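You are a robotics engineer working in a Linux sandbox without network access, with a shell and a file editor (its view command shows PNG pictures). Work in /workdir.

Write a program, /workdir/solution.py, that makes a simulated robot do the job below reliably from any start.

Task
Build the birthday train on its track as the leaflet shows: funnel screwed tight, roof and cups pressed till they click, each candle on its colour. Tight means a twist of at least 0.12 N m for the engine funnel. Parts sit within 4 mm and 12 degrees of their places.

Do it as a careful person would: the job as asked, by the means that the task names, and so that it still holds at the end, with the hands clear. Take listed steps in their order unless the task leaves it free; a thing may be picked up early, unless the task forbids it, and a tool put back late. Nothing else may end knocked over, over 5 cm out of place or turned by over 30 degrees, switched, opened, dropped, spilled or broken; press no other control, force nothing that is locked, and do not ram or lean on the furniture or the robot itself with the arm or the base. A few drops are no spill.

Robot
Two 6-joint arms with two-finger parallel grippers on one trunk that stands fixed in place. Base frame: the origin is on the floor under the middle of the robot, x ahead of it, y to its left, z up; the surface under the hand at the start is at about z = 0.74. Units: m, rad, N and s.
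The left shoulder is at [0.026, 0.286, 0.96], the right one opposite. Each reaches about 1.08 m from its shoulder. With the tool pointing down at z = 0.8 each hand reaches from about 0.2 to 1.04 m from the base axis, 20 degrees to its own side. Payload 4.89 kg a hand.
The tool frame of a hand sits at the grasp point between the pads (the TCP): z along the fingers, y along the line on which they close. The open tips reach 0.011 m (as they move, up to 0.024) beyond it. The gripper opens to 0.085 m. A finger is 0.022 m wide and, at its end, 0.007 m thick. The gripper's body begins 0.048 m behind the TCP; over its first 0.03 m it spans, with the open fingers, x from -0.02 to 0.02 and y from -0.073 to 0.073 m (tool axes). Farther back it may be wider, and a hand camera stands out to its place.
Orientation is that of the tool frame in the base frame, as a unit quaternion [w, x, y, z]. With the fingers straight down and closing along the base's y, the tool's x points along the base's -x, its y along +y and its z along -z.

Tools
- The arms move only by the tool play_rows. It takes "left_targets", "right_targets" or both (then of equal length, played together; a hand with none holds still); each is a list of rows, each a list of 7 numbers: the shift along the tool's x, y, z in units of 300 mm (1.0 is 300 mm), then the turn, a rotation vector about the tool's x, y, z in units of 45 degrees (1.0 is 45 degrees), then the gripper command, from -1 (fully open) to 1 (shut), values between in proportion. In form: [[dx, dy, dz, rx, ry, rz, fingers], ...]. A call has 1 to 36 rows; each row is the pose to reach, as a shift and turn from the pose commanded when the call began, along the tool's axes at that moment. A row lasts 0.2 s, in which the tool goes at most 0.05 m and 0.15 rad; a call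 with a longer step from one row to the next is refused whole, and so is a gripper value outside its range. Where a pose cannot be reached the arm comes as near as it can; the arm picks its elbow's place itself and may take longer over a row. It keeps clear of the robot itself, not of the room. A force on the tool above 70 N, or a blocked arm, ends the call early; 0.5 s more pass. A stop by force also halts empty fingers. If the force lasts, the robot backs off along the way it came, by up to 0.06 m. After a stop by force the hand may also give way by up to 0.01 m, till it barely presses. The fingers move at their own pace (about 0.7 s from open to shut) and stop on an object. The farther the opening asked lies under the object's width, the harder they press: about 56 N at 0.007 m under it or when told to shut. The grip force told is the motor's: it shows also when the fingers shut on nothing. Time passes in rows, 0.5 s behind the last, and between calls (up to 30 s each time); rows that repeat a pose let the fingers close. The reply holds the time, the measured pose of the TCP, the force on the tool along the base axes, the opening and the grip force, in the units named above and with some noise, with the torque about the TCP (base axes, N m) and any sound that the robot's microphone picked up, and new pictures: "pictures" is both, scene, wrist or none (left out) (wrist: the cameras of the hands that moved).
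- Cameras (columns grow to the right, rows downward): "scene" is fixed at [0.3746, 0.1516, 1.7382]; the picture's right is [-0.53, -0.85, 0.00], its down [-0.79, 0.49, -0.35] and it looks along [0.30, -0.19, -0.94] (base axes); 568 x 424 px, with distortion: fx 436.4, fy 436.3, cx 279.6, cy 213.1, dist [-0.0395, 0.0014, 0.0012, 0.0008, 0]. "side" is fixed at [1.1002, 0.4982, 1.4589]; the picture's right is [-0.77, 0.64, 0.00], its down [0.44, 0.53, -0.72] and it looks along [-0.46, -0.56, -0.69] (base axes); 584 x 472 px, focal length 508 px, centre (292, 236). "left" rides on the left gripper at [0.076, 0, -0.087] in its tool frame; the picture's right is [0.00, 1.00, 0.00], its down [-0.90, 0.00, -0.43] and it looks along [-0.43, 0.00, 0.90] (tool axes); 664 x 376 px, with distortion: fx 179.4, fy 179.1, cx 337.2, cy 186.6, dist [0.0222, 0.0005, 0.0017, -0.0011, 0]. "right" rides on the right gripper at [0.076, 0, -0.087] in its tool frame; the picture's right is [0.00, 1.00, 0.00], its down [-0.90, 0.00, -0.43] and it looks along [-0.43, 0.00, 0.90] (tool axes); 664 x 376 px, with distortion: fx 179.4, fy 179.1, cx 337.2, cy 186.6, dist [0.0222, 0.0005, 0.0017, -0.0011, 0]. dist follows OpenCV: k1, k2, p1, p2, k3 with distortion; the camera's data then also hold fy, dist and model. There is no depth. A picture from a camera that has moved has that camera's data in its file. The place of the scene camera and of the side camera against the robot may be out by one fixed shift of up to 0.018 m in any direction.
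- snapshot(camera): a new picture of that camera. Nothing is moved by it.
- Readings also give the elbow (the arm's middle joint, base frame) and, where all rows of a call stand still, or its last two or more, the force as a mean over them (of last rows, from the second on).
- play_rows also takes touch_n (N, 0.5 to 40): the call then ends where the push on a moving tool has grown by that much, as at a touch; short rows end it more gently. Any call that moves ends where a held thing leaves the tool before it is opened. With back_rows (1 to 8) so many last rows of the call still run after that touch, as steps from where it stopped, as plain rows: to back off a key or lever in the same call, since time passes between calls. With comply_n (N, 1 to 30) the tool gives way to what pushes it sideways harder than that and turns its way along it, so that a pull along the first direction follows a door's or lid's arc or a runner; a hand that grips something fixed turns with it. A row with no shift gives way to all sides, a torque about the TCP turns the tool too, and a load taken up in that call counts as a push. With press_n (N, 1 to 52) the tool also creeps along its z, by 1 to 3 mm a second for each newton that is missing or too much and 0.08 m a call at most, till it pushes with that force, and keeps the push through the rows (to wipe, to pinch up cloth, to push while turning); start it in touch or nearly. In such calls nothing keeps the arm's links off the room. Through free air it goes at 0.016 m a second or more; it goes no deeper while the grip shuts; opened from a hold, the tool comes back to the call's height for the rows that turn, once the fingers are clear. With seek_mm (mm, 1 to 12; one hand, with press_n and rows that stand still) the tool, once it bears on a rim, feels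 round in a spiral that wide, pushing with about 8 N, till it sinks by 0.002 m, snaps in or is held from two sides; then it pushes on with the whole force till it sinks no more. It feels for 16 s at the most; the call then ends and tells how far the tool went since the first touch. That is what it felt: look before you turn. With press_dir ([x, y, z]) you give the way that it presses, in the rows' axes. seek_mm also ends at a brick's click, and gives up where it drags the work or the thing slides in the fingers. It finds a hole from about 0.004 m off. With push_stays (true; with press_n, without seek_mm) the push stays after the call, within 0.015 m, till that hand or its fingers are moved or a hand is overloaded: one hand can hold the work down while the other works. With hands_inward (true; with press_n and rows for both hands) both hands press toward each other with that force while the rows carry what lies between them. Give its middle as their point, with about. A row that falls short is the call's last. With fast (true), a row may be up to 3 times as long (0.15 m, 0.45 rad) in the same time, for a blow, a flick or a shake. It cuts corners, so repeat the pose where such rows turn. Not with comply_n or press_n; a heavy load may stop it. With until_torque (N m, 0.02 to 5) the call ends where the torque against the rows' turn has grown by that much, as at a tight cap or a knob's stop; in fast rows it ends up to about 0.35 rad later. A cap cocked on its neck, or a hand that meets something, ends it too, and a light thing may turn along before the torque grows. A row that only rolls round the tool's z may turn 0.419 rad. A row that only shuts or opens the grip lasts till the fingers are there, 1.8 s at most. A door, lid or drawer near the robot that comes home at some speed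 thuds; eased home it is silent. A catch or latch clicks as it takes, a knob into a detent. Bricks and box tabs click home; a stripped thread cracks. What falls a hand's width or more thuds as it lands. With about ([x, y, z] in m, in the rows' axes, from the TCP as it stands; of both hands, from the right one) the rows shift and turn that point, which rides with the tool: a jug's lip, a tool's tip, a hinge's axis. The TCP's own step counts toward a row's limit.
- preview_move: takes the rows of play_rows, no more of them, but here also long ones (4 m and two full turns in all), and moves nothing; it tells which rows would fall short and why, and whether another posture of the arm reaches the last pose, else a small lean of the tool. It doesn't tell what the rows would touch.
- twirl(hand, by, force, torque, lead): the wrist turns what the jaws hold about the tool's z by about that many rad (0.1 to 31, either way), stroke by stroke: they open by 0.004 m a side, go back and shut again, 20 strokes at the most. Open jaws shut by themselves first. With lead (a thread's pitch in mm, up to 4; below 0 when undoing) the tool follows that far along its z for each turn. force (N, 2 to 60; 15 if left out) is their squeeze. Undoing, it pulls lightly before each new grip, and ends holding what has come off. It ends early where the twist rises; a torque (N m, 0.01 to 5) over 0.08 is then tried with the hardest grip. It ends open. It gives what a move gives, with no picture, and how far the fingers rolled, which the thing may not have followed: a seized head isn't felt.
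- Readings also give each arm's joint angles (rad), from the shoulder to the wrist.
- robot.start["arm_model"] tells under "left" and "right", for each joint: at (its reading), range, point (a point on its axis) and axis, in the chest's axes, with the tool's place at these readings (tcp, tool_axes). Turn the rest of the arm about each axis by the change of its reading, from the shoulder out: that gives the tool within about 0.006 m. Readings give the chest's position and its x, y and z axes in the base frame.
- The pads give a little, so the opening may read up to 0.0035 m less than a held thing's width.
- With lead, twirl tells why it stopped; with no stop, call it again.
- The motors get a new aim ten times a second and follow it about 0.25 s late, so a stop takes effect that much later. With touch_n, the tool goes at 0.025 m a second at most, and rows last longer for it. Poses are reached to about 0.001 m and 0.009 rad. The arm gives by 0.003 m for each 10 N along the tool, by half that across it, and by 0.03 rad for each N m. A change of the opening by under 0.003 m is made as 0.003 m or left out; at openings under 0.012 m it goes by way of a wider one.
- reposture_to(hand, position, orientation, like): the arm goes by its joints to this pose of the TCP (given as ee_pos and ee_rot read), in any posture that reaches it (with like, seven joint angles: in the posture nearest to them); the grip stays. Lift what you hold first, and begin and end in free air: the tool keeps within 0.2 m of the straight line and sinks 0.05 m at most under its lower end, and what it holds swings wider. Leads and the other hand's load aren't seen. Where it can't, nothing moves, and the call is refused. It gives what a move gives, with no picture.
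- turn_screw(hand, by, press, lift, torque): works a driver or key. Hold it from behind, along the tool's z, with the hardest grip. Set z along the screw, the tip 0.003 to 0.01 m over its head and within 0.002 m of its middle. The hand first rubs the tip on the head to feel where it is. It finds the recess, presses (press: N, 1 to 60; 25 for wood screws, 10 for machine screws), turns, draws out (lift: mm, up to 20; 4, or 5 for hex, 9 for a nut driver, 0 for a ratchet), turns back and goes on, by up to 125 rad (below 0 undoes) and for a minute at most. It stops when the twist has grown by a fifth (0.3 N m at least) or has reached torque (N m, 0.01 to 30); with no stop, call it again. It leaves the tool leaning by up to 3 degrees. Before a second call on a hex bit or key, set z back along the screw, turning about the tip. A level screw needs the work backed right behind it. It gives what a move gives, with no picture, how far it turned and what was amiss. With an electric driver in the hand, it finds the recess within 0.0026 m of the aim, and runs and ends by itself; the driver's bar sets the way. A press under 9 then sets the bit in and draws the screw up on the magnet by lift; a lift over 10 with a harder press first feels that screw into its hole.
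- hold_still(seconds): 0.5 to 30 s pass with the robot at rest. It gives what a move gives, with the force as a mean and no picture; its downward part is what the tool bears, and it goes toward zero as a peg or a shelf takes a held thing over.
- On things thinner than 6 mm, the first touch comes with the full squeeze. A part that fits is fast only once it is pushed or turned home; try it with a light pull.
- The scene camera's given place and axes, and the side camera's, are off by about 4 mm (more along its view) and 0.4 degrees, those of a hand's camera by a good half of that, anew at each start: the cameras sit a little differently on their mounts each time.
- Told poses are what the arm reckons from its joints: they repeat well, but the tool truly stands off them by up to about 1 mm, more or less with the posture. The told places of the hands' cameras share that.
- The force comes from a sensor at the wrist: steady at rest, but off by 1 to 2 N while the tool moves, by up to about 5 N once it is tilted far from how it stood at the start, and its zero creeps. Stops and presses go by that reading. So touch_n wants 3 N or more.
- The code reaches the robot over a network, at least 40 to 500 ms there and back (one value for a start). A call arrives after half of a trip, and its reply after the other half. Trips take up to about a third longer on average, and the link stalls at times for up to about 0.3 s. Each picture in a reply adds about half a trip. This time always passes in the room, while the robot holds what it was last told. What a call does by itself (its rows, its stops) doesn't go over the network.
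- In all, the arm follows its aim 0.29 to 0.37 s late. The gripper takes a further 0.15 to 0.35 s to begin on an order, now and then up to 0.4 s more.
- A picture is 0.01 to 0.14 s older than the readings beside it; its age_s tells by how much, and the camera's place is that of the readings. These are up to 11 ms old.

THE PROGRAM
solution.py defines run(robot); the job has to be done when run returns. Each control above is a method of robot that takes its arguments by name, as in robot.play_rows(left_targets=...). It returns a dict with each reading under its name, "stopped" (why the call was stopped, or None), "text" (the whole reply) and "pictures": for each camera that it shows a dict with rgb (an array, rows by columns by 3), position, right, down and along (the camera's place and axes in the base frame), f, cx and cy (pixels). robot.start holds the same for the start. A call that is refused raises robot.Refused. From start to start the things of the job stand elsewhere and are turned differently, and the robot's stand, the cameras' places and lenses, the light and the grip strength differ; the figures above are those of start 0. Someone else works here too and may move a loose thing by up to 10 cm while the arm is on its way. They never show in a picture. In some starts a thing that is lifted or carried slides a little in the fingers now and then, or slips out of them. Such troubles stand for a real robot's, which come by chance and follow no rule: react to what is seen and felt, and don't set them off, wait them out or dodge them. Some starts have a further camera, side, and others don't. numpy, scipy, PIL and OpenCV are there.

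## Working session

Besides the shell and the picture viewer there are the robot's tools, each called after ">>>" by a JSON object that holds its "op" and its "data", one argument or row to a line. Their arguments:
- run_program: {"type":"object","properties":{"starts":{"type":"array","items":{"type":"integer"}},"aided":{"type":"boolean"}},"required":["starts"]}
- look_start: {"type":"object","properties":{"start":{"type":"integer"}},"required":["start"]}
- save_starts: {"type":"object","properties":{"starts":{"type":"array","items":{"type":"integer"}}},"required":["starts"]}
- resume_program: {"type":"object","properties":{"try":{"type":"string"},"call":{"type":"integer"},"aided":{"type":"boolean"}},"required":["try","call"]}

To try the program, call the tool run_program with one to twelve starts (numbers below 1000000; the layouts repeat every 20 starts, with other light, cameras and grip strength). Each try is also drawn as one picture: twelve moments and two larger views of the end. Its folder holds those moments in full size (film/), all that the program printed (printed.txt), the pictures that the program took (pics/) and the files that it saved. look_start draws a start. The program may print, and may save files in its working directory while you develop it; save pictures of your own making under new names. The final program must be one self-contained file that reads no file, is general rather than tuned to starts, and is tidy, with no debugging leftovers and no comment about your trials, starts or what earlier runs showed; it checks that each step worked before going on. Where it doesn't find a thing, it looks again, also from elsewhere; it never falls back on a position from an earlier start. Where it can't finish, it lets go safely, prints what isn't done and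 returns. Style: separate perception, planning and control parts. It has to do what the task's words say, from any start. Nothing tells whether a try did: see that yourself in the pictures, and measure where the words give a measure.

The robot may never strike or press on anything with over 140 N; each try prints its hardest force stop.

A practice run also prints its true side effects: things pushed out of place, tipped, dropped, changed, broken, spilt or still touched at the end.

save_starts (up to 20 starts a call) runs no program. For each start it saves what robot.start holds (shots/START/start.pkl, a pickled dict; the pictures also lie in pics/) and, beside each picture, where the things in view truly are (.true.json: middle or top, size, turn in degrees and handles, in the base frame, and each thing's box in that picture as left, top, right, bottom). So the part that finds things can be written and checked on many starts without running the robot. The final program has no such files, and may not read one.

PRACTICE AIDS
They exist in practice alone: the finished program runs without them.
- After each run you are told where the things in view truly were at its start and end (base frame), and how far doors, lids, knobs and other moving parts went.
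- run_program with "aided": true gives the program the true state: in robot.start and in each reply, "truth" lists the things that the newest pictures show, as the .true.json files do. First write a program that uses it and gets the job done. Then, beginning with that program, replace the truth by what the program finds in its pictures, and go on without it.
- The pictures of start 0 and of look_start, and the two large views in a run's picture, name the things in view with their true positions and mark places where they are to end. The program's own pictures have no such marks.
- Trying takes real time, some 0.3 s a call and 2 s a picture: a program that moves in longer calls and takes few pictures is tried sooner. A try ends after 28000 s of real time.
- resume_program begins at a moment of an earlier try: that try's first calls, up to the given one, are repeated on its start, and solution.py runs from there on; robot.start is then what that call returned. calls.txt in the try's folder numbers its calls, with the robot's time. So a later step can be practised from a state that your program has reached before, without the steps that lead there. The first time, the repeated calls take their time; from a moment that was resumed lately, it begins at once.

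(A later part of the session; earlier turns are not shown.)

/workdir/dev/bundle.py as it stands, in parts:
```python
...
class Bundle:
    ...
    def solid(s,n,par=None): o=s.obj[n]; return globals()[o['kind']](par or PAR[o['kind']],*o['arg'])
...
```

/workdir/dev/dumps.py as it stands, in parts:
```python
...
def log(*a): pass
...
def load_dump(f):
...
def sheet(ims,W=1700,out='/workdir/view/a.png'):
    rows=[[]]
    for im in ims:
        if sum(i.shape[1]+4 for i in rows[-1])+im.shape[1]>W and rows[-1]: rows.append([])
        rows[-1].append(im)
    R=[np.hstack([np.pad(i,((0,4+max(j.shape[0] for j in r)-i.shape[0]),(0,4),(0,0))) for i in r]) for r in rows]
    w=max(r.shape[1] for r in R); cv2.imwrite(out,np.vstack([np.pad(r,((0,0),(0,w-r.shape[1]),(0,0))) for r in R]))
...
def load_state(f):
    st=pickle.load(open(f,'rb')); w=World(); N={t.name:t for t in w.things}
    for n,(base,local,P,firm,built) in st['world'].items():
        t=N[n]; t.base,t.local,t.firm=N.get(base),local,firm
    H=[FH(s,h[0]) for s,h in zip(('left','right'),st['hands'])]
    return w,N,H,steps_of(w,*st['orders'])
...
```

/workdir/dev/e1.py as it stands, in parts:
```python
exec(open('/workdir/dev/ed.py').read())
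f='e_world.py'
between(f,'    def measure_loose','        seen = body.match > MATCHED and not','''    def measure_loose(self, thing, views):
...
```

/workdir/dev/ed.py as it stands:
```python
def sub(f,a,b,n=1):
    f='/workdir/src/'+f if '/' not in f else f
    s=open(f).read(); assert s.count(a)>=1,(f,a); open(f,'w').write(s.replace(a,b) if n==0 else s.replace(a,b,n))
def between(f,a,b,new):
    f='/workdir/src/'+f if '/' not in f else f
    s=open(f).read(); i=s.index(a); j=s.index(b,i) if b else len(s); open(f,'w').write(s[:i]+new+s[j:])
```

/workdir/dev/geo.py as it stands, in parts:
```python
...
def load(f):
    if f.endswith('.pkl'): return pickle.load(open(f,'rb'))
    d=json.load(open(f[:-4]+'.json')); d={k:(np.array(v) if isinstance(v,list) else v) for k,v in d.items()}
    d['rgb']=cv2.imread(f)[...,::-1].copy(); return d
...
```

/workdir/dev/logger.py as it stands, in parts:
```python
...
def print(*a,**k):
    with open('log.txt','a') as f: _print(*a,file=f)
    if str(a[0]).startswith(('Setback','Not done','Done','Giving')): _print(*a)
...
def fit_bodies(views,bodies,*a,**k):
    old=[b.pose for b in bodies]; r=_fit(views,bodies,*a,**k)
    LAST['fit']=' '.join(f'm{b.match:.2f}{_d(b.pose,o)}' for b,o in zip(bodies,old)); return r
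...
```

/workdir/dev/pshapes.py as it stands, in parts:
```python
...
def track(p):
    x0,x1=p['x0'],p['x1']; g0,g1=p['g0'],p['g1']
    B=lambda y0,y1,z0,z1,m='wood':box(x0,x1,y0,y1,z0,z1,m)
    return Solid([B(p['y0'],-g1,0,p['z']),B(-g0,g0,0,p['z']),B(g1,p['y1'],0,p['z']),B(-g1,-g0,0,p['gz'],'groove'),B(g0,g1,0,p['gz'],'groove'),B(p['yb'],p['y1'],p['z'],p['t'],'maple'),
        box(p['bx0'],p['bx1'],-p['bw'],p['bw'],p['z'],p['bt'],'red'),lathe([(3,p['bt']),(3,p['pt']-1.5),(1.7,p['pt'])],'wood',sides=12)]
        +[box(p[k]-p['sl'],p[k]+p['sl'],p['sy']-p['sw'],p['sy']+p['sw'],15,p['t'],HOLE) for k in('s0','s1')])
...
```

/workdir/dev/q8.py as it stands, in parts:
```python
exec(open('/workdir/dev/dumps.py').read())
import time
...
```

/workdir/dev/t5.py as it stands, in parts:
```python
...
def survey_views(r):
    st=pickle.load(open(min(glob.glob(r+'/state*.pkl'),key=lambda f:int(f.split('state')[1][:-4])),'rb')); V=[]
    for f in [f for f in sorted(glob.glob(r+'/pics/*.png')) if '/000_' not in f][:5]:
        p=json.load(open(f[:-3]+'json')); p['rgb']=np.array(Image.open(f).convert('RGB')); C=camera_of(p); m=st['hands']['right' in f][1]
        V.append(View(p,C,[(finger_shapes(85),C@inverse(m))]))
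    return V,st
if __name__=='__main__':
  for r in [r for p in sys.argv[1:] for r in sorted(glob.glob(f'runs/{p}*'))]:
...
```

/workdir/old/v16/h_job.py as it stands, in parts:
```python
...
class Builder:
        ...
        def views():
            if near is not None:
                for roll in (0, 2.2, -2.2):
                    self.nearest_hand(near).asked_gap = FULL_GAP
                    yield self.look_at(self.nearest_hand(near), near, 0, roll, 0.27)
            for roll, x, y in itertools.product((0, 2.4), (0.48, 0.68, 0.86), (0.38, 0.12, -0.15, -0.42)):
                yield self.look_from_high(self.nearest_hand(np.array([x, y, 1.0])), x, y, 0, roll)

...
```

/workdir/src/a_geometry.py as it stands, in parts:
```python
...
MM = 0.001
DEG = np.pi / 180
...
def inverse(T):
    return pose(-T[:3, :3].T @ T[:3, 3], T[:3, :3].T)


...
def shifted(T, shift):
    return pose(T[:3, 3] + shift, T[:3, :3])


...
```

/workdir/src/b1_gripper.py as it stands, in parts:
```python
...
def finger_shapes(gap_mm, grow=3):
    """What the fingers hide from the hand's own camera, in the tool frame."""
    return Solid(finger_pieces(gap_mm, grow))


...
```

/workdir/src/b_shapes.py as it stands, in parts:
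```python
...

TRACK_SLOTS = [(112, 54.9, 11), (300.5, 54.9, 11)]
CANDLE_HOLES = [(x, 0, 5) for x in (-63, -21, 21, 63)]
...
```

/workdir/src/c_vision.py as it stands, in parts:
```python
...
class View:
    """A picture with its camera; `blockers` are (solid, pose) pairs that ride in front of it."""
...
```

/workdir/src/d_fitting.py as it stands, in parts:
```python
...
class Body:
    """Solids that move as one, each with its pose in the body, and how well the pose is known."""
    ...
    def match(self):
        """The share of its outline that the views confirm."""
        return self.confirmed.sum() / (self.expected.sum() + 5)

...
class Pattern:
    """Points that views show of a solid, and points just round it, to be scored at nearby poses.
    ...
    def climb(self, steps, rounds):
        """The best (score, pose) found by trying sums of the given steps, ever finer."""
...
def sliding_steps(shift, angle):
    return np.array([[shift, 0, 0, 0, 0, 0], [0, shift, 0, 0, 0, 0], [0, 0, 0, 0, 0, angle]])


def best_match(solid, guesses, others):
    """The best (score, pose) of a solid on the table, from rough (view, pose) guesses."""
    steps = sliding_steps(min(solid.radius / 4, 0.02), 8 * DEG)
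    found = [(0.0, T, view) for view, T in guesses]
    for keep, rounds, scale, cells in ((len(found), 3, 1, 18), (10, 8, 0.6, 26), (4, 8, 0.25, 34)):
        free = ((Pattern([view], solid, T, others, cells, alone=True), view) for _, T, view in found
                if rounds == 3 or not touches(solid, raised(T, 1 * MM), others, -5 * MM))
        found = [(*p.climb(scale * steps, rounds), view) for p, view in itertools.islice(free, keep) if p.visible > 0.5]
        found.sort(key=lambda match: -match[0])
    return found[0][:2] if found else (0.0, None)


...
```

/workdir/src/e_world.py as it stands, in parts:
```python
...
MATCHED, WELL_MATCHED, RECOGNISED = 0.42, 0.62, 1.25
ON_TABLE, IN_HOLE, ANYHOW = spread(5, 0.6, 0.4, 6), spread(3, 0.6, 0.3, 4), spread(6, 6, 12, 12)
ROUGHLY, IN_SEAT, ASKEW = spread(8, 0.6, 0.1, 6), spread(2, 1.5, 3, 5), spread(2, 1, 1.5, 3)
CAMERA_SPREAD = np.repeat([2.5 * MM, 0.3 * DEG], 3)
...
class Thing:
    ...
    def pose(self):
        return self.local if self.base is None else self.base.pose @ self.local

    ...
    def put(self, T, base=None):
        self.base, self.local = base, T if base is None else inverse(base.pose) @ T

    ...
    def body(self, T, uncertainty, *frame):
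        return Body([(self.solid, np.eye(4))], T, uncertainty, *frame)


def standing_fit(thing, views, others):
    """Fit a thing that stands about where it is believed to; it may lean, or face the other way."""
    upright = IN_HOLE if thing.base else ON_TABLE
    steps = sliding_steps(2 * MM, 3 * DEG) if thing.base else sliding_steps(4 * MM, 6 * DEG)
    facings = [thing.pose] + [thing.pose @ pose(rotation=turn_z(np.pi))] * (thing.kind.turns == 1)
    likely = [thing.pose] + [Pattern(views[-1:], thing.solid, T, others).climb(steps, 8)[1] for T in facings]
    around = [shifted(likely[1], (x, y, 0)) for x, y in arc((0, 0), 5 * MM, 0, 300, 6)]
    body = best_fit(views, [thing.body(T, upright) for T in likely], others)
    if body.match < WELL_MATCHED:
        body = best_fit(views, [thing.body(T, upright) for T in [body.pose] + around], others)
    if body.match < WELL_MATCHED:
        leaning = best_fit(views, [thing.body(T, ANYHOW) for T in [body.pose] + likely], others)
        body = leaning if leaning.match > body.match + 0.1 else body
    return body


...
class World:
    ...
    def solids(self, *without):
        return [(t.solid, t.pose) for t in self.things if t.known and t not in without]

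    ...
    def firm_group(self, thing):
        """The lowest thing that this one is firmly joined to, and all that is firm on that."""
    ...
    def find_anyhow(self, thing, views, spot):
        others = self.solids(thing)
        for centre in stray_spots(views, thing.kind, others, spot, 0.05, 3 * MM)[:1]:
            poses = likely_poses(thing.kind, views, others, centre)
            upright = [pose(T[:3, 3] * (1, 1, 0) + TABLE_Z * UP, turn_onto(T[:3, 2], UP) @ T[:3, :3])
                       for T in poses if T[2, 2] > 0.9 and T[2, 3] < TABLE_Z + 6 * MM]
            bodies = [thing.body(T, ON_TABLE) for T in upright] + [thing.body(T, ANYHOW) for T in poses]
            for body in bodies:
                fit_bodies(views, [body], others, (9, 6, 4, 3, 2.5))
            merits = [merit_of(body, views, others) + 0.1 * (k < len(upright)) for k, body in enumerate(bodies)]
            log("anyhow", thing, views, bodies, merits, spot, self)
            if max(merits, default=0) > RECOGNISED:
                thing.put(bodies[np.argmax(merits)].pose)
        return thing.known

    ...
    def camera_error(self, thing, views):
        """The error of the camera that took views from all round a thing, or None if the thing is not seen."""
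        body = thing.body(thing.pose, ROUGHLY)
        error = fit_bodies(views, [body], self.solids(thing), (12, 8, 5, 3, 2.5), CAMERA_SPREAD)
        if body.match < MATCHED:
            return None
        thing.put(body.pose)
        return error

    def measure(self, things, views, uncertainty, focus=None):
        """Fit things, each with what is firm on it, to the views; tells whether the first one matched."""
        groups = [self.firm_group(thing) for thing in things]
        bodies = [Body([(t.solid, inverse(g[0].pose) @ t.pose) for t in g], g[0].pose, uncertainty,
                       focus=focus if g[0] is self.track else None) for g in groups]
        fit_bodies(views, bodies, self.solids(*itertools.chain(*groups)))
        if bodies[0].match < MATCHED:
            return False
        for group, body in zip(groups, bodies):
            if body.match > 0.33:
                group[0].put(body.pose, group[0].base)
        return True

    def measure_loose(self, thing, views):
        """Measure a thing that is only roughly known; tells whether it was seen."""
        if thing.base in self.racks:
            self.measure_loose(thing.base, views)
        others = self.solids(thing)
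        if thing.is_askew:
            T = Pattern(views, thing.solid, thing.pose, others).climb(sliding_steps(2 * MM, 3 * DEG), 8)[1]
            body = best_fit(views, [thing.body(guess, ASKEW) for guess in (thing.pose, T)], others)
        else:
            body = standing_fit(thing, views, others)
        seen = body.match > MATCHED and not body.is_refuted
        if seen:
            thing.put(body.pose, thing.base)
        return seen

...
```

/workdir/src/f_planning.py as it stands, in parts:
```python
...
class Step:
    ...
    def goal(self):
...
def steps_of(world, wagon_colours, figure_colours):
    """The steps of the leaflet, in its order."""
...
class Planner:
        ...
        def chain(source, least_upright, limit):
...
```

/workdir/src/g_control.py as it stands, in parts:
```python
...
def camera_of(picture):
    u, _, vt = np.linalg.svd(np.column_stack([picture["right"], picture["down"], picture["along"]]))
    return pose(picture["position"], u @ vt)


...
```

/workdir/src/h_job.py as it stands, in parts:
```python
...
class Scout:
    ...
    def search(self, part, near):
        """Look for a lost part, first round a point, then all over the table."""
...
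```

```bash
cd /workdir; grep -h "^CAL" runs/01[5-9]*/log.txt runs/02*/log.txt | grep -o " m0\.[0-9]*" | sort | uniq -c | tr '\n' ' '; ls runs/025_start53/pics | grep png | head -24 | tr '\n' ' '; python - <<'E'
exec(open('dev/dumps.py').read())
fs=sorted(glob.glob('runs/025_start53/pics/*right.png'))[2:9]
print(fs)
sheet([cv2.resize(cv2.imread(f)[0:260,180:500],None,fx=1.3,fy=1.3,interpolation=cv2.INTER_CUBIC) for f in fs],1700)
E
```

```text
      1  m0.01       2  m0.03       1  m0.04       1  m0.05       1  m0.23       1  m0.48       1  m0.69       2  m0.74       1  m0.78       1  m0.79       6  m0.80       6  m0.81       3  m0.82       3  m0.83       8  m0.84      10  m0.85      11  m0.86      24  m0.87      22  m0.88      15  m0.89       8  m0.90       6  m0.91       1  m0.92       1  m0.93       1  m0.94 000_left.png 000_right.png 000_scene.png 000_side.png 002_left.png 003_left.png 005_left.png 008_right.png 009_right.png 010_right.png 012_right.png 013_right.png 014_right.png 016_right.png 021_left.png 023_left.png 024_left.png 025_left.png 027_left.png 028_left.png 030_left.png 031_left.png 040_left.png 041_left.png ['runs/025_start53/pics/009_right.png', 'runs/025_start53/pics/010_right.png', 'runs/025_start53/pics/012_right.png', 'runs/025_start53/pics/013_right.png', 'runs/025_start53/pics/014_right.png', 'runs/025_start53/pics/016_right.png', 'runs/025_start53/pics/162_right.png']
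```

View /workdir/view/a.png

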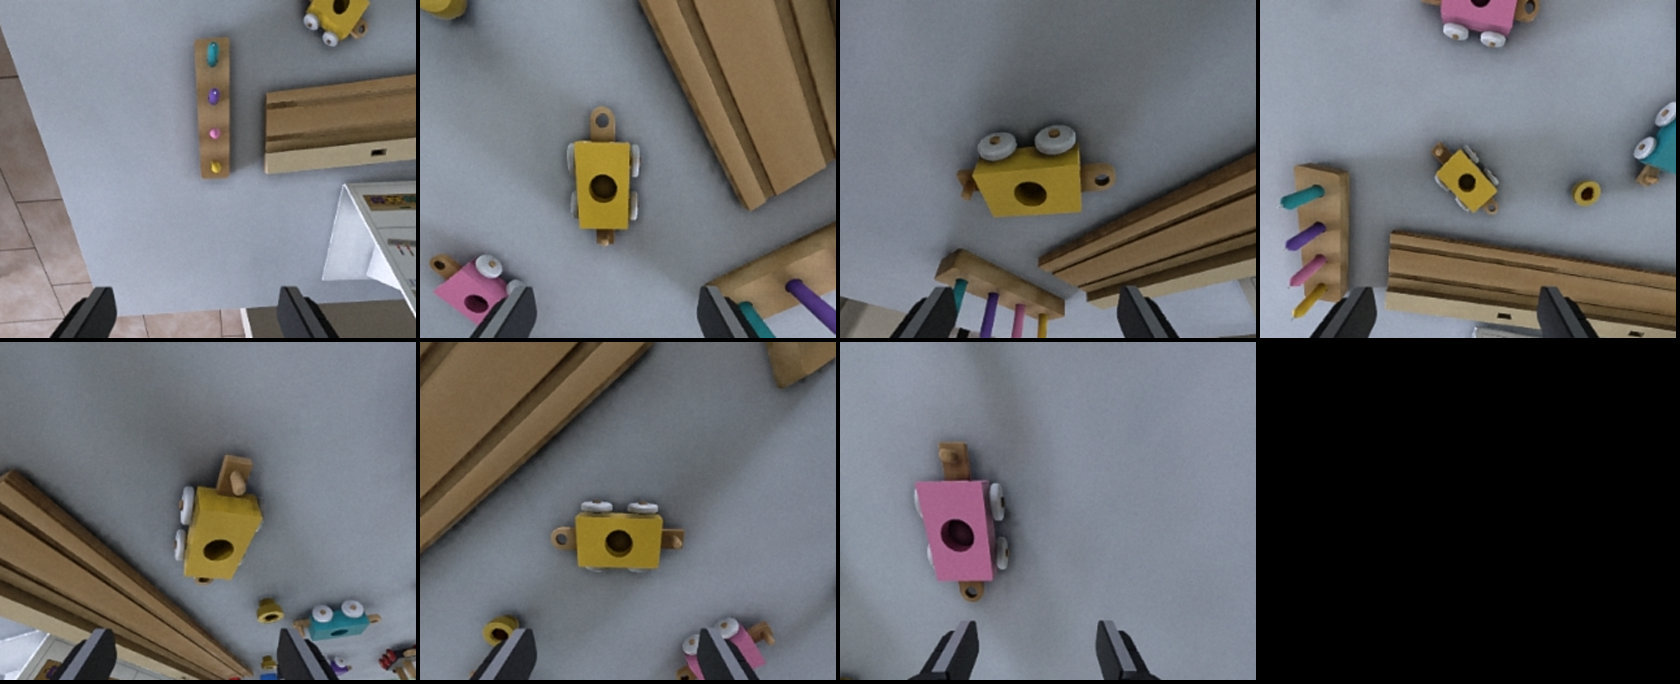

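```bash
cd /workdir; cat > dev/t6.py <<'E'
exec(open('/workdir/dev/dumps.py').read())
import json,os
def told_view(f):
    p=json.load(open(f[:-3]+'json')); p['rgb']=cv2.imread(f)[...,::-1].copy(); return p
def cases(pattern):
    for run in sorted(glob.glob(pattern)):
        L=[l for l in open(run+'/log.txt') if l.startswith(('CAL','  search'))]
        if len(L)!=2 or not all(l.startswith('CAL') for l in L): continue
        sf=sorted(glob.glob(run+'/state*.pkl'),key=lambda f:int(f.split('state')[-1][:-4]))[0]
        for l,side,skip in zip(L,('right','left'),(3,4)):
            name=re.match(r'CAL \w+ (.*?) m0',l)[1]; off=np.array(list(map(float,re.search(r'\((.*?)\)',l)[1].split())))*MM
            fs=sorted(glob.glob(f'{run}/pics/*_{side}.png'))[skip:skip+5]
            yield run,side,name,off,fs,sf,l
def setup(side,name,fs,sf):
    w,N,H,_=load_state(sf); st=pickle.load(open(sf,'rb')); told=st['hands'][side=='right'][2]; V=[]
    for f in fs:
        p=told_view(f); C=camera_of(p); R=C[:3,:3]@told.T
        V.append(View(p,C,[(finger_shapes(85),pose(C[:3,3]-R@np.array([.076,0,-.087]),R))]))
    return w,N[name],V
if __name__=='__main__':
  rng=np.random.default_rng(0); res={}
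  for run,side,name,off,fs,sf,l in cases(sys.argv[1]):
    w,t,V=setup(side,name,fs,sf); C=[v.camera for v in V]; T0=t.pose; out=[]
    for k in range(int(sys.argv[2])):
        d=-off if k==0 else np.r_[rng.normal(0,5*MM,2),0]
        row=[]
        for key,fn in eval(sys.argv[3]).items():
            for v,c in zip(V,C): v.camera=c
            t.put(shifted(T0,d*(1,1,0))); b=t.body(t.pose,ROUGHLY)
            if fn[0]: b=t.body(Pattern(V,t.solid,t.pose,w.solids(t)).climb(sliding_steps(4*MM,4*DEG),8)[1],ROUGHLY)
            e=fit_bodies(V,[b],w.solids(t),fn[1],CAMERA_SPREAD); res.setdefault(key,[]).append(b.match); row.append('%.2f'%b.match)
        out.append('/'.join(row))
    print(run[-11:],side,name,*out,flush=True)
  for k,v in res.items(): print(k,len(v),(np.array(v)<.68).sum(),np.mean(v))
E
export OMP_NUM_THREADS=1; time python dev/t6.py 'runs/025_start5*' 4 "{'now':(0,(12,8,5,3,2.5)),'more':(0,(12,12,9,7,5,4,3,2.5)),'climb':(1,(12,8,5,3,2.5)),'both':(1,(12,12,9,7,5,4,3,2.5))}"
```

```text
025_start52 right teal wagon 0.84/0.84/0.84/0.84 0.84/0.85/0.84/0.84 0.84/0.84/0.84/0.84 0.84/0.84/0.84/0.84
025_start52 left purple wagon 0.74/0.74/0.74/0.74 0.46/0.74/0.74/0.73 0.54/0.74/0.74/0.74 0.74/0.73/0.74/0.73
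025_start53 right yellow wagon 0.90/0.89/0.90/0.90 0.31/0.34/0.90/0.90 0.35/0.90/0.90/0.89 0.70/0.90/0.90/0.90
025_start53 left teal wagon 0.52/0.92/0.92/0.92 0.91/0.92/0.92/0.92 0.92/0.92/0.92/0.92 0.91/0.92/0.92/0.92
025_start54 right teal wagon 0.87/0.87/0.87/0.87 0.87/0.87/0.87/0.87 0.87/0.87/0.87/0.87 0.87/0.87/0.87/0.87
025_start54 left teal wagon 0.89/0.89/0.89/0.89 0.89/0.89/0.89/0.89 0.89/0.89/0.89/0.89 0.89/0.89/0.89/0.89
025_start55 right purple wagon 0.90/0.90/0.90/0.90 0.90/0.90/0.90/0.90 0.90/0.90/0.90/0.90 0.69/0.90/0.90/0.90
025_start55 left teal wagon 0.88/0.88/0.88/0.88 0.88/0.88/0.88/0.88 0.88/0.88/0.88/0.88 0.35/0.88/0.88/0.88
now 32 6 0.7738332434583498
more 32 1 0.848343958419882
climb 32 0 0.865346354098158
both 32 0 0.8656302427923391
real	1m49.461s
user	1m42.954s
sys	0m5.779s
```

```bash
cd /workdir; python - <<'E'
import glob,re,numpy as np,collections
R=collections.defaultdict(list); A=[]
for f in sorted(glob.glob('runs/02[0-25]*/log.txt')+glob.glob('runs/019*/log.txt')):
    for l in open(f):
        if l.startswith('-- '): part=l[3:].split(' seen')[0]; part=[w for w in part.split() if not w.isdigit()][-1]
        if l.startswith('  target'):
            m=re.findall(r'm(0\.\d+)\((\S+) (\S+) (\S+?)\)',l); R[part].append([float(x) for x in m[0]])
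            if len(m)>1: R['ahead'].append([float(x) for x in m[1]])
            if float(m[0][0])<.55 or np.hypot(*map(float,m[0][1:3]))>3.5: A.append((f.split('/')[1],part,l.strip()[:120]))
for k,v in R.items():
    v=np.array(v); print(k,len(v),np.percentile(v[:,0],[0,2,10,50]).round(2),np.percentile(np.hypot(v[:,1],v[:,2]),[50,90,98,100]).round(1))
for a in A: print(*a)
E
```

```text
chassis 40 [0.75 0.76 0.79 0.9 ] [0.7 1.8 2.2 2.3]
cab 40 [0.69 0.7  0.75 0.8 ] [0.6 1.2 1.6 2.3]
boiler 43 [0.63 0.64 0.7  0.8 ] [0.3 0.9 1.7 2.1]
funnel 40 [0.55 0.56 0.6  0.7 ] [0.4 0.8 0.9 0.9]
roof 40 [0.49 0.56 0.6  0.7 ] [0.8 1.4 2.  2.8]
wagon 165 [0.14 0.53 0.77 0.89] [ 0.7  1.9  2.9 14.5]
ahead 165 [0.15 0.44 0.55 0.8 ] [0.6 1.4 2.9 5.4]
cup 154 [0.56 0.65 0.71 0.84] [0.6 1.5 2.4 4. ]
candle 148 [0.62 0.64 0.73 0.79] [0.8 1.6 2.2 2.6]
number 43 [0.52 0.52 0.66 0.74] [0.8 2.5 3.2 3.7]
sun 32 [0.61 0.62 0.7  0.75] [1.8 2.8 4.1 4.3]
019_start23 number target True m0.66(3.69 0.26 0.10)(-0.02 0.06 -0.38)
019_start26 number target True m0.52(-2.04 -1.02 0.52)(0.10 0.07 0.42)
021_start34 number target True m0.52(-0.68 -0.13 -0.29)(-0.01 0.02 -0.15)
021_start35 sun target True m0.77(-1.98 3.78 -0.31)(-0.00 -0.12 0.18)
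021_start36 cup target True m0.77(-2.27 3.30 0.07)(-0.02 -0.10 0.37)
022_start42 sun target True m0.73(2.27 3.26 -0.02)(-0.01 -0.02 -0.50)
022_start46 roof target True m0.49(0.55 -0.66 -0.79)(0.05 -0.21 0.68)
025_start53 wagon target False m0.14(0.68 0.09 0.09)(0.01 -0.01 -0.27) m0.15(-2.04 -2.17 0.12)(-0.04 0.03 -2.65)
025_start53 wagon target False m0.16(1.31 -2.94 -0.11)(-0.01 0.02 -0.39) m0.38(-3.40 -3.14 -0.03)(0.08 -0.02 -1.84)
025_start53 wagon target False m0.21(0.79 -0.13 0.05)(0.00 -0.00 -0.33) m0.95(-3.89 -3.69 0.23)(0.24 -0.18 0.08)
025_start53 wagon target True m0.47(11.12 0.54 0.23)(0.03 0.01 -2.27) m0.17(-2.34 -2.12 0.12)(-0.03 0.03 -3.09)
025_start53 wagon target True m0.82(-14.09 -3.52 -0.11)(0.01 0.07 2.08) m0.46(-1.90 -1.93 0.22)(0.18 0.07 1.19)
025_start53 cup target True m0.86(3.11 2.10 -0.39)(-0.07 -0.08 1.51)
```

```bash
cd /workdir; python - <<'E'
exec(open('dev/ed.py').read())
between('e_world.py','''        body = thing.body(thing.pose, ROUGHLY)
        error = fit_bodies''','''        thing.put(body.pose)
        return error''','''        others = self.solids(thing)
        body = thing.body(by_colours(views, thing.solid, thing.pose, others), ROUGHLY)
        error = fit_bodies(views, [body], others, (12, 12, 9, 7, 5, 4, 3, 2.5), CAMERA_SPREAD)
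        if body.match < WELL_MATCHED:
            return None
''')
between('e_world.py','''        groups = [self.firm_group(thing) for thing in things]
''','''        if bodies[0].match < MATCHED:
            return False''','''        groups = [self.firm_group(thing) for thing in things]
        others = self.solids(*itertools.chain(*groups))

        def fit(poses):
            fitted = [Body([(t.solid, inverse(g[0].pose) @ t.pose) for t in g], T, uncertainty,
                           focus=focus if g[0] is self.track else None) for g, T in zip(groups, poses)]
            fit_bodies(views, fitted, others)
            return fitted

        bodies = fit([g[0].pose for g in groups])
        if min(body.match for body in bodies) < WELL_MATCHED:
            second = fit([by_colours(views, g[0].solid, g[0].pose, self.solids(g[0])) for g in groups])
            bodies = [b if b.match > a.match + 0.1 else a for a, b in zip(bodies, second)]
''')
sub('d_fitting.py','''def best_match(solid, guesses, others):''','''def by_colours(views, solid, T, others, shift=4 * MM):
    """A pose slid and turned until the solid's colours best meet those in the views."""
    angle = min(shift / solid.radius, 1.5 * DEG * shift / MM)
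    return Pattern(views, solid, T, others).climb(sliding_steps(shift, angle), 8)[1]


def best_match(solid, guesses, others):''')
sub('e_world.py','''    upright = IN_HOLE if thing.base else ON_TABLE
    steps = sliding_steps(2 * MM, 3 * DEG) if thing.base else sliding_steps(4 * MM, 6 * DEG)
''','''    upright, shift = (IN_HOLE, 2 * MM) if thing.base else (ON_TABLE, 4 * MM)
''')
sub('e_world.py','''[Pattern(views[-1:], thing.solid, T, others).climb(steps, 8)[1] for T in facings]''','''[by_colours(views[-1:], thing.solid, T, others, shift) for T in facings]''')
sub('e_world.py','''Pattern(views, thing.solid, thing.pose, others).climb(sliding_steps(2 * MM, 3 * DEG), 8)[1]''','''by_colours(views, thing.solid, thing.pose, others, 2 * MM)''')
E
cat > dev/t7.py <<'E'
exec(open('/workdir/dev/dumps.py').read())
import copy
rng=np.random.default_rng(1); R=[]
_fb=fit_bodies
for run in sys.argv[1:]:
  ovs={f.split('/')[-1][2:5]:f.split('target_')[1][:-4].replace('_',' ') for f in glob.glob(f'/workdir/runs/{run}/ov*target*')}
  sf=sorted(glob.glob(f'/workdir/runs/{run}/state*.pkl'))[0]; orders=pickle.load(open(sf,'rb'))['orders']
  for f in sorted(glob.glob(f'/workdir/runs/{run}/d*_target_*.pkl')):
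    name=ovs.get(f.split('/')[-1][1:4])
    if not name: continue
    out=[]
    for err in (5,9,14):
        w,N,V,held=load_dump(f); st=[s for s in steps_of(w,*orders) if s.part.name==name][0]; G=st.goal()
        a=rng.uniform(0,6.3); w.track.put(shifted(w.track.pose,np.array([np.cos(a),np.sin(a),0])*err*MM))
        ok=w.measure(st.references,V,ON_TABLE,st.goal()[:3,3]); d=np.linalg.norm((st.goal()-G)[:3,3])/MM
        out.append('%s%.1f'%('' if ok else 'X',d)); R.append((err,ok,d))
    print(run,name,*out,flush=True)
R=np.array(R,float)
for e in (5,9,14): r=R[R[:,0]==e]; print(e,len(r),'good',((r[:,1]>0)&(r[:,2]<1)).sum(),'wrong',((r[:,1]>0)&(r[:,2]>=1)).sum(),'unseen',(r[:,1]==0).sum())
E
export OMP_NUM_THREADS=1; time python dev/t7.py 022_start47 022_start48
```

```text
022_start47 chassis 0.2 11.1 11.8
022_start47 cab 0.1 0.1 0.1
022_start47 boiler 0.1 0.2 0.2
022_start47 funnel 0.1 0.1 X14.0
022_start47 roof 0.3 0.3 0.2
022_start47 pink wagon 0.1 0.0 0.1
022_start47 teal wagon 0.5 0.5 0.1
022_start47 yellow wagon 0.1 X9.0 X14.0
022_start47 purple wagon 0.1 0.1 0.1
022_start47 cup 1 0.1 0.1 0.1
022_start47 cup 2 0.1 0.1 0.1
022_start47 cup 3 0.0 0.0 0.0
022_start47 cup 4 0.0 0.1 0.1
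022_start47 pink candle 0.1 0.1 0.1
022_start47 teal candle 0.1 0.1 0.0
022_start47 yellow candle 0.0 0.1 0.0
022_start47 purple candle 0.2 0.1 0.1
022_start47 number 4.8 8.5 13.1
022_start47 sun 0.2 0.1 0.1
022_start48 chassis 0.4 0.1 0.1
022_start48 cab 0.2 0.0 0.1
022_start48 boiler 0.2 0.2 0.2
022_start48 funnel 0.0 0.1 0.1
022_start48 roof 0.3 0.3 X14.0
022_start48 pink wagon 0.1 0.1 0.1
022_start48 teal wagon 0.5 0.1 0.4
022_start48 yellow wagon 0.4 0.3 0.3
022_start48 purple wagon 0.5 0.1 X14.0
022_start48 cup 1 0.3 0.4 0.4
022_start48 cup 2 0.2 0.2 0.2
022_start48 cup 3 0.1 0.1 0.1
022_start48 cup 4 0.1 0.2 0.1
022_start48 pink candle 0.0 0.0 0.0
022_start48 teal candle 0.0 0.1 0.1
022_start48 yellow candle 0.1 0.1 0.1
022_start48 purple candle 0.2 0.2 0.2
022_start48 number 0.2 9.0 14.0
022_start48 sun 0.2 9.0 13.9
5 38 good 37 wrong 1 unseen 0
9 38 good 33 wrong 4 unseen 1
14 38 good 30 wrong 4 unseen 4
real	1m16.569s
user	1m15.433s
sys	0m0.609s
```

```bash
cd /workdir; python - <<'E'
import glob,re,numpy as np,collections
R=collections.defaultdict(list)
for f in sorted(glob.glob('runs/02[0-25]*/log.txt')+glob.glob('runs/019*/log.txt')):
    seen=collections.Counter()
    for l in open(f):
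        if l.startswith('-- '): part=l[3:].split(' seen')[0]
        if l.startswith('  grip'): side=l.split()[1]
        if l.startswith('  target'):
            m=re.findall(r'm(0\.\d+)\((\S+) (\S+) (\S+?)\)',l)
            if part in('sun','number','chassis') or 'wagon' in part: R[part,seen[part]].append(float(m[0][2])); seen[part]+=1
for k,v in R.items(): print(k,len(v),np.round(np.mean(v),2),np.round(np.std(v),2),np.round(v,1) if k[0] in('sun','number') else '')
E
grep -n "def visible_edges" -A48 src/c_vision.py
```

```text
('chassis', 0) 40 0.55 0.52 
('pink wagon', 0) 40 -0.06 0.55 
('teal wagon', 0) 40 -0.48 0.65 
('yellow wagon', 0) 40 -0.9 0.78 
('purple wagon', 0) 40 -0.04 0.33 
('number', 0) 35 0.06 0.66 [ 1.  -0.1  0.1 -0.5  0.3  0.2  3.   0.4 -0.1 -0.  -0.2 -0.2 -0.3  0.2
  0.   0.1 -0.6  0.5  0.8 -0.4 -0.2 -0.1  0.   0.1 -0.4 -0.   0.8 -0.
 -0.4  0.   0.1 -0.2  0.1 -1.  -0.9]
('sun', 0) 32 1.47 0.79 [ 0.6  2.1  1.3  1.8  1.9  1.9  0.4  1.2  0.3  2.1  1.2  2.2  0.9  0.9
  3.8  1.2  1.   0.6  1.7  0.6  1.4  1.3  1.5  3.3  1.3 -0.2  2.3  1.6
  1.7  1.7  1.8  1.6]
('number', 1) 7 -0.62 0.84 [-2.2 -1.  -0.1 -1.1 -0.   0.6 -0.6]
('pink wagon', 1) 1 -0.12 0.0 
('number', 2) 1 0.05 0.0 [0.]
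('purple wagon', 1) 1 -2.94 0.0 
('purple wagon', 2) 1 -0.13 0.0 
('purple wagon', 3) 1 0.54 0.0 
('purple wagon', 4) 1 -3.52 0.0 
137:def visible_edges(view, solid, T, others=(), focus=None, most=300, clear=1.8):
138-    eye = apply(inverse(T), view.camera[:3, 3])
139-    facing = [((eye - solid.starts) * n).sum(1) > 0 for n in (solid.left, solid.right)]
140-    index = np.flatnonzero((facing[0] != facing[1]) | (solid.sharp & (facing[0] | solid.edge_of_hole)))
141-    a, b = solid.starts[index], solid.ends[index]
142-    length = np.linalg.norm(view.project(apply(T, a)) - view.project(apply(T, b)), axis=1)
143-    length = np.minimum(length, 60 + np.minimum(length, 600) / 4)
144-    marks = np.arange(0.5, length.sum(), max(1.5, length.sum() / (3 * most)))
145-    ends = np.cumsum(length)
146-    k = np.searchsorted(ends, marks)
147-    share = 1 - (ends[k] - marks) / length[k]
148-    points = a[k] + share[:, None] * (b - a)[k]
149-    pixels = view.project(apply(T, points))
150-    along = unit(view.project(apply(T, points + 0.1 * MM * unit(b - a)[k])) - pixels)
151-    across = along[:, ::-1] * (1, -1)
152-    wanted = focus is None or np.linalg.norm(apply(T, points) - focus, axis=1) < 0.11
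153-    keep = np.flatnonzero(view.contains(pixels, 6) & wanted & ((apply(T, points) - view.camera[:3, 3]) @ view.camera[:3, 2] > 0.05))
154-    if not len(keep):
155-        return Edges(points[keep], across[keep], np.zeros((0, 2), "U8"))
156-    steps = np.array([-clear, -0.3, 0.3, clear])
157-    rays = view.rays(pixels[keep, None] + steps[:, None] * across[keep, None])
158-    depth, material, normal = view.cast(solid, T, rays)
159-    other_depth, other_material = view.first_hit(list(others) + view.blockers, rays)
160-    distance = np.linalg.norm(points[keep] - eye, axis=1)[:, None]
161-    hidden = (other_depth.reshape(-1, 4) < distance - 1.5 * MM).any(1)
162-    behind = other_depth < depth - 1.5 * MM
163-    material = np.where(behind, other_material, material).reshape(-1, 4)
164-    normal = np.where(behind[:, None], 0, normal).reshape(-1, 4, 3)
165-    in_front = (depth.reshape(-1, 4)[:, 1:3] > 0.99 * distance).any(1)
166-    agree = (normal[:, :-1] * normal[:, 1:]).sum(2)
167-    crease = (agree[:, 1] < 0.85) & (agree[:, [0, 2]] > 0.9).all(1) & (material[:, 1] != HOLE)
168-    clean = (material[:, 0] == material[:, 1]) & (material[:, 2] == material[:, 3])
169-    good = in_front & ~hidden & clean & ((material[:, 1] != material[:, 2]) | crease)
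170-    keep = keep[good]
171-    return Edges(points[keep], across[keep], material[good, 1:3])
172-
173-
174-def find_edges(view, edges, T, span):
175-    """Where the picture shows each edge point, searched across it, and the weight of that find."""
176-    pixels = view.project(apply(T, edges.points))
177-    steps = np.arange(-span - 2, span + 2.01, 0.5)
178-    line = pixels[:, None] + steps[:, None] * edges.across[:, None]
179-    along = edges.across[:, None, ::-1] * (0.8, -0.8)
180-    profile = sum(view.sample(view.rgb, line + k * along) for k in (-1, 0, 1)) / 3
181-    profile = cv2.GaussianBlur(profile, (5, 1), 1.0)
182-    contrast = np.linalg.norm(profile[:, 5:-3] - profile[:, 3:-5], axis=2)
183-    hsv = to_hsv(profile)
184-    beside = hsv[:, :-8], hsv[:, 8:]
185-    limits = [limits_of(edges.sides[:, k])[:, None] * IN_SHADOW for k in (0, 1)]
```

```bash
cd /workdir; sed -i 's/TRACK_SLOTS = \[(112, 54.9, 11), (300.5, 54.9, 11)\]/TRACK_SLOTS = [(110.8, 54.9, 11), (300.7, 54.9, 11)]/' src/b_shapes.py; ls runs/025_start53/*anyhow*; sed -n '/DROP teal/,$p' runs/025_start54/log.txt | grep -v "spot (\|felt" | cut -c1-200 | head -70; python - <<'E'
exec(open('dev/dumps.py').read())
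fs=sorted(glob.glob('runs/025_start53/ov*anyhow_cup_3*'))[:2]+sorted(glob.glob('runs/025_start54/ov*anyhow_number*'))[:1]+sorted(glob.glob('runs/025_start54/ov*anyhow_sun*'))[:1]
sheet([cv2.imread(f) for f in fs],1700)
E
```

```text
runs/025_start53/d017_anyhow_90.pkl
runs/025_start53/d019_anyhow_109.pkl
runs/025_start53/d043_anyhow_197.pkl
runs/025_start53/d052_anyhow_241.pkl
runs/025_start53/d056_anyhow_259.pkl
runs/025_start53/d060_anyhow_278.pkl
runs/025_start53/d070_anyhow_347.pkl
runs/025_start53/d071_anyhow_357.pkl
runs/025_start53/d072_anyhow_410.pkl
runs/025_start53/d073_anyhow_415.pkl
runs/025_start53/d074_anyhow_439.pkl
runs/025_start53/d075_anyhow_444.pkl
runs/025_start53/d076_anyhow_502.pkl
runs/025_start53/d077_anyhow_507.pkl
runs/025_start53/d078_anyhow_517.pkl
runs/025_start53/d079_anyhow_528.pkl
runs/025_start53/d080_anyhow_533.pkl
runs/025_start53/d081_anyhow_593.pkl
runs/025_start53/d082_anyhow_598.pkl
runs/025_start53/d083_anyhow_603.pkl
runs/025_start53/ov017_anyhow_roof.jpg
runs/025_start53/ov019_anyhow_roof.jpg
runs/025_start53/ov043_anyhow_purple_wagon.jpg
runs/025_start53/ov052_anyhow_cup_1.jpg
runs/025_start53/ov056_anyhow_cup_1.jpg
runs/025_start53/ov060_anyhow_cup_1.jpg
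runs/025_start53/ov070_anyhow_cup_3.jpg
runs/025_start53/ov071_anyhow_cup_3.jpg
runs/025_start53/ov072_anyhow_cup_3.jpg
runs/025_start53/ov073_anyhow_cup_3.jpg
runs/025_start53/ov074_anyhow_cup_3.jpg
runs/025_start53/ov075_anyhow_cup_3.jpg
runs/025_start53/ov076_anyhow_cup_3.jpg
runs/025_start53/ov077_anyhow_cup_3.jpg
runs/025_start53/ov078_anyhow_cup_3.jpg
runs/025_start53/ov079_anyhow_cup_3.jpg
runs/025_start53/ov080_anyhow_cup_3.jpg
runs/025_start53/ov081_anyhow_cup_3.jpg
runs/025_start53/ov082_anyhow_cup_3.jpg
runs/025_start53/ov083_anyhow_cup_3.jpg
DROP teal candle (0.794 -0.326 0.836) up 0.97
Setback: practice drop of the teal candle
  SETBACK call 376 t 1013.6 [('left', None, '(0.420 0.521 1.067)', 0.0359, 0.035500000000000004), ('right', None, '(0.788 -0.331 0.868)', 0.0315, 0.032)] 
  anyhow teal candle 5 1.83/0.97 up-0.00 1.82/0.97 up-0.00 1.82/0.97 up-0.00 1.70/0.88 up0.00 1.67/0.85 up0.01 (0.766 -0.349 0.746) cpu 210
-- teal candle seen True *m0.94(0.72 -0.33 -0.12)(0.04 0.14 -0.13) m0.94 (0.792 -0.326 0.746)
  grip right y tilt 1 gap 12.0 F (-0.7 0.5 -0.3) N 34.7 STOPOVER
  inhand *m0.67(0.06 -0.01 0.03)(0.00 -0.01 -0.00) m0.60(0.01 -0.02 0.31)(0.00 -0.00 -0.01) m0.75(0.11 -0.12 2.36)(0.01 3.86 0.12) gap 12.0
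  placed teal candle m0.91  (1.89 0.07 -1.51)(-0.39 -1.98 -0.20) 
  anyhow teal candle 5 1.86/0.95 up0.00 1.73/0.86 up-0.00 1.62/0.77 up-0.01 0.69/0.33 up0.72 0.45/0.21 up0.98 (0.580 -0.200 0.746) cpu 225
-- teal candle seen True *m0.97(-0.35 0.05 0.35)(-0.00 0.06 0.04) m0.97 (0.587 -0.166 0.746)
  grip right y tilt 50 gap 12.0 F (-0.3 -0.8 -0.4) N 29.6 
Setback: the teal candle slipped out of the fingers
  SETBACK call 408 t 1102.9 [('left', None, '(0.420 0.521 1.067)', 0.0359, 0.035500000000000004), ('right', 'teal candle', '(0.622 -0.227 0.798)', 0.0036, 0.002999999999999999)] stopped in row 5 (righ
  anyhow teal candle 5 1.80/0.92 up0.00 1.70/0.84 up-0.00 1.36/0.53 up-0.00 1.27/0.50 up0.06 0.71/0.30 up0.37 (0.607 -0.202 0.746) cpu 237
-- teal candle seen True *m0.97(-0.37 -0.35 0.29)(-0.27 0.00 0.23) m0.97 (0.610 -0.168 0.746)
  grip right y tilt 50 gap 11.5 F (-0.1 -1.0 -0.5) N 28.9 
  inhand *m0.88(-0.37 -0.25 0.08)(0.21 -0.31 -0.17) gap 11.5
  target True m0.73(-0.42 0.19 -0.13)(0.01 -0.13 0.03)
  placed teal candle m0.85  (-0.07 0.35 -0.10)(-0.32 -0.16 0.07) 
  t 1158.8 cpu 242 call 428
-- yellow candle seen True m0.62 *m0.81(1.60 -0.28 -0.25)(0.05 -0.05 0.10) (0.853 -0.447 0.745)
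  grip right y tilt 1 gap 12.0 F (-0.7 0.3 -0.1) N 29.2 
  inhand *m0.77(-0.05 -0.10 -0.07)(0.17 0.05 0.00) m0.76(-0.04 -0.11 -0.09)(0.17 0.06 0.00) m0.79(2.86 0.03 0.72)(-0.08 9.54 -0.00) gap 12.0
  target True m0.86(-0.80 0.60 -0.18)(0.00 -0.29 0.41)
  placed yellow candle m0.82  (-0.40 -0.57 0.19)(0.21 -0.13 -0.03) 
  t 1183.7 cpu 244 call 441
-- purple candle seen True *m0.87(-0.23 -0.33 -0.21)(0.00 -0.01 0.51) m0.84 (0.769 -0.445 0.745)
  grip right y tilt 0 gap 12.0 F (-0.6 0.3 -0.1) N 31.7 
DROP purple candle (0.831 -0.363 0.858) up 0.91
Setback: practice drop of the purple candle
  SETBACK call 449 t 1197.1 [('left', None, '(0.420 0.521 1.068)', 0.0359, 0.035500000000000004), ('right', None, '(0.833 -0.377 0.888)', 0.0315, 0.032)] 
  anyhow purple candle 5 1.76/0.98 up-0.00 1.75/0.97 up-0.00 1.66/0.90 up0.00 1.45/0.72 up-0.01 1.25/0.54 up0.05 (0.792 -0.357 0.746) cpu 255
-- purple candle seen True *m0.88(-0.27 -0.29 0.05)(-0.18 -0.23 0.27) m0.86 (0.827 -0.357 0.746)
  grip right y tilt 31 gap 11.5 F (-0.7 0.6 0.1) N 32.3 
  inhand *m0.56(-0.15 0.02 -0.02)(-0.03 0.16 -0.05) m0.56(-0.82 0.02 0.69)(-0.03 0.16 -0.05) m0.54(-0.93 0.03 0.86)(-0.03 0.36 -0.05) gap 11.5
  target True m0.66(-2.58 0.53 0.14)(0.07 -0.00 -0.63)
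  placed purple candle m0.44  (0.53 -0.10 -0.08)(-0.00 0.34 0.01) 
  t 1250.4 cpu 260 call 467
-- number seen True m0.68 *m0.71(0.55 0.71 0.25)(0.01 -0.06 -3.82) m0.23 (0.925 0.142 0.746)
-- number seen True m0.89 *m0.90(-0.23 0.84 0.15)(0.00 0.06 -0.08) m0.63 (0.925 0.143 0.746)
  grip left y tilt 50 gap 8.0 F (-0.8 0.9 -0.6) N 41.6 
DROP number (0.847 0.101 0.849) up 0.83
Setback: practice drop of the number
  SETBACK call 480 t 1280.3 [('left', None, '(0.867 0.098 0.883)', 0.0279, 0.028), ('right', None, '(0.420 -0.520 1.069)', 0.0208, 0.02)] 
  anyhow number 5 1.59/0.82 up0.20 1.03/0.39 up0.18 1.01/0.42 up-0.19 0.89/0.34 up0.21 0.82/0.28 up-0.29 (0.870 0.090 0.764) cpu 278
Setback: no grasp brings the number to its place
  SETBACK call 485 t 1293.0 [('left', None, '(0.817 0.113 0.877)', 0.0853, 0.085), ('right', None, '(0.420 -0.520 1.069)', 0.0208, 0.02)] 
  anyhow number 5 1.58/0.82 up0.20 1.05/0.47 up-0.22 0.83/0.29 up-0.24 0.80/0.29 up0.22 0.68/0.53 up-0.19 (0.870 0.090 0.764) cpu 294
Setback: no grasp brings the number to its place
  SETBACK call 491 t 1321.7 [('left', None, '(0.817 0.110 0.877)', 0.0853, 0.085), ('right', None, '(0.420 -0.520 1.069)', 0.0208, 0.02)] 
  anyhow number 5 1.55/0.79 up0.21 1.05/0.48 up-0.21 0.91/0.35 up0.21 0.82/0.26 up-0.29 0.81/0.30 up0.22 (0.870 0.090 0.764) cpu 311
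Setback: no grasp brings the number to its place
  SETBACK call 497 t 1351.7 [('left', None, '(0.816 0.110 0.878)', 0.0853, 0.085), ('right', None, '(0.420 -0.520 1.069)', 0.0208, 0.02)] 
Giving up on number
  t 1369.9 cpu 312 call 498
-- sun seen True *m0.76(-2.47 -1.30 0.17)(0.01 -0.04 0.66) m0.76 (0.909 0.211 0.745)
  grip left x tilt 30 gap 49.1 F (-0.6 0.1 0.2) N 41.4 
DROP sun (0.912 0.104 0.845) up 0.95
   HEARD ['heard: thud'] call 507
Setback: practice drop of the sun
  SETBACK call 507 t 1387.9 [('left', None, '(0.912 0.111 0.873)', 0.0693, 0.0691), ('right', None, '(0.420 -0.520 1.069)', 0.0208, 0.02)] heard: thud
  anyhow sun 5 1.69/0.79 up0.02 0.97/0.34 up-0.23 0.56/0.26 up0.32 0.50/0.24 up-0.53 0.40/0.21 up0.26 (0.981 0.135 0.744) cpu 326
Setback: no grasp brings the sun to its place
  SETBACK call 520 t 1418.8 [('left', None, '(0.843 0.176 0.872)', 0.0853, 0.085), ('right', None, '(0.420 -0.520 1.069)', 0.0208, 0.02)] 
  anyhow sun 5 1.66/0.77 up0.02 1.66/0.76 up0.02 0.70/0.18 up-0.51 0.57/0.33 up0.22 0.44/0.25 up-0.49 (0.981 0.135 0.744) cpu 339
Setback: no grasp brings the sun to its place
  SETBACK call 526 t 1444.9 [('left', None, '(0.842 0.178 0.876)', 0.0853, 0.085), ('right', None, '(0.420 -0.519 1.069)', 0.0208, 0.02)] 
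  anyhow sun 5 1.65/0.76 up0.02 0.74/0.28 up-0.28 0.57/0.27 up0.26 0.50/0.25 up-0.55 0.43/0.24 up-0.03 (0.981 0.135 0.743) cpu 350
Setback: no grasp brings the sun to its place
  SETBACK call 532 t 1471.1 [('left', None, '(0.842 0.177 0.876)', 0.0853, 0.085), ('right', None, '(0.420 -0.520 1.069)', 0.0208, 0.02)] 
```

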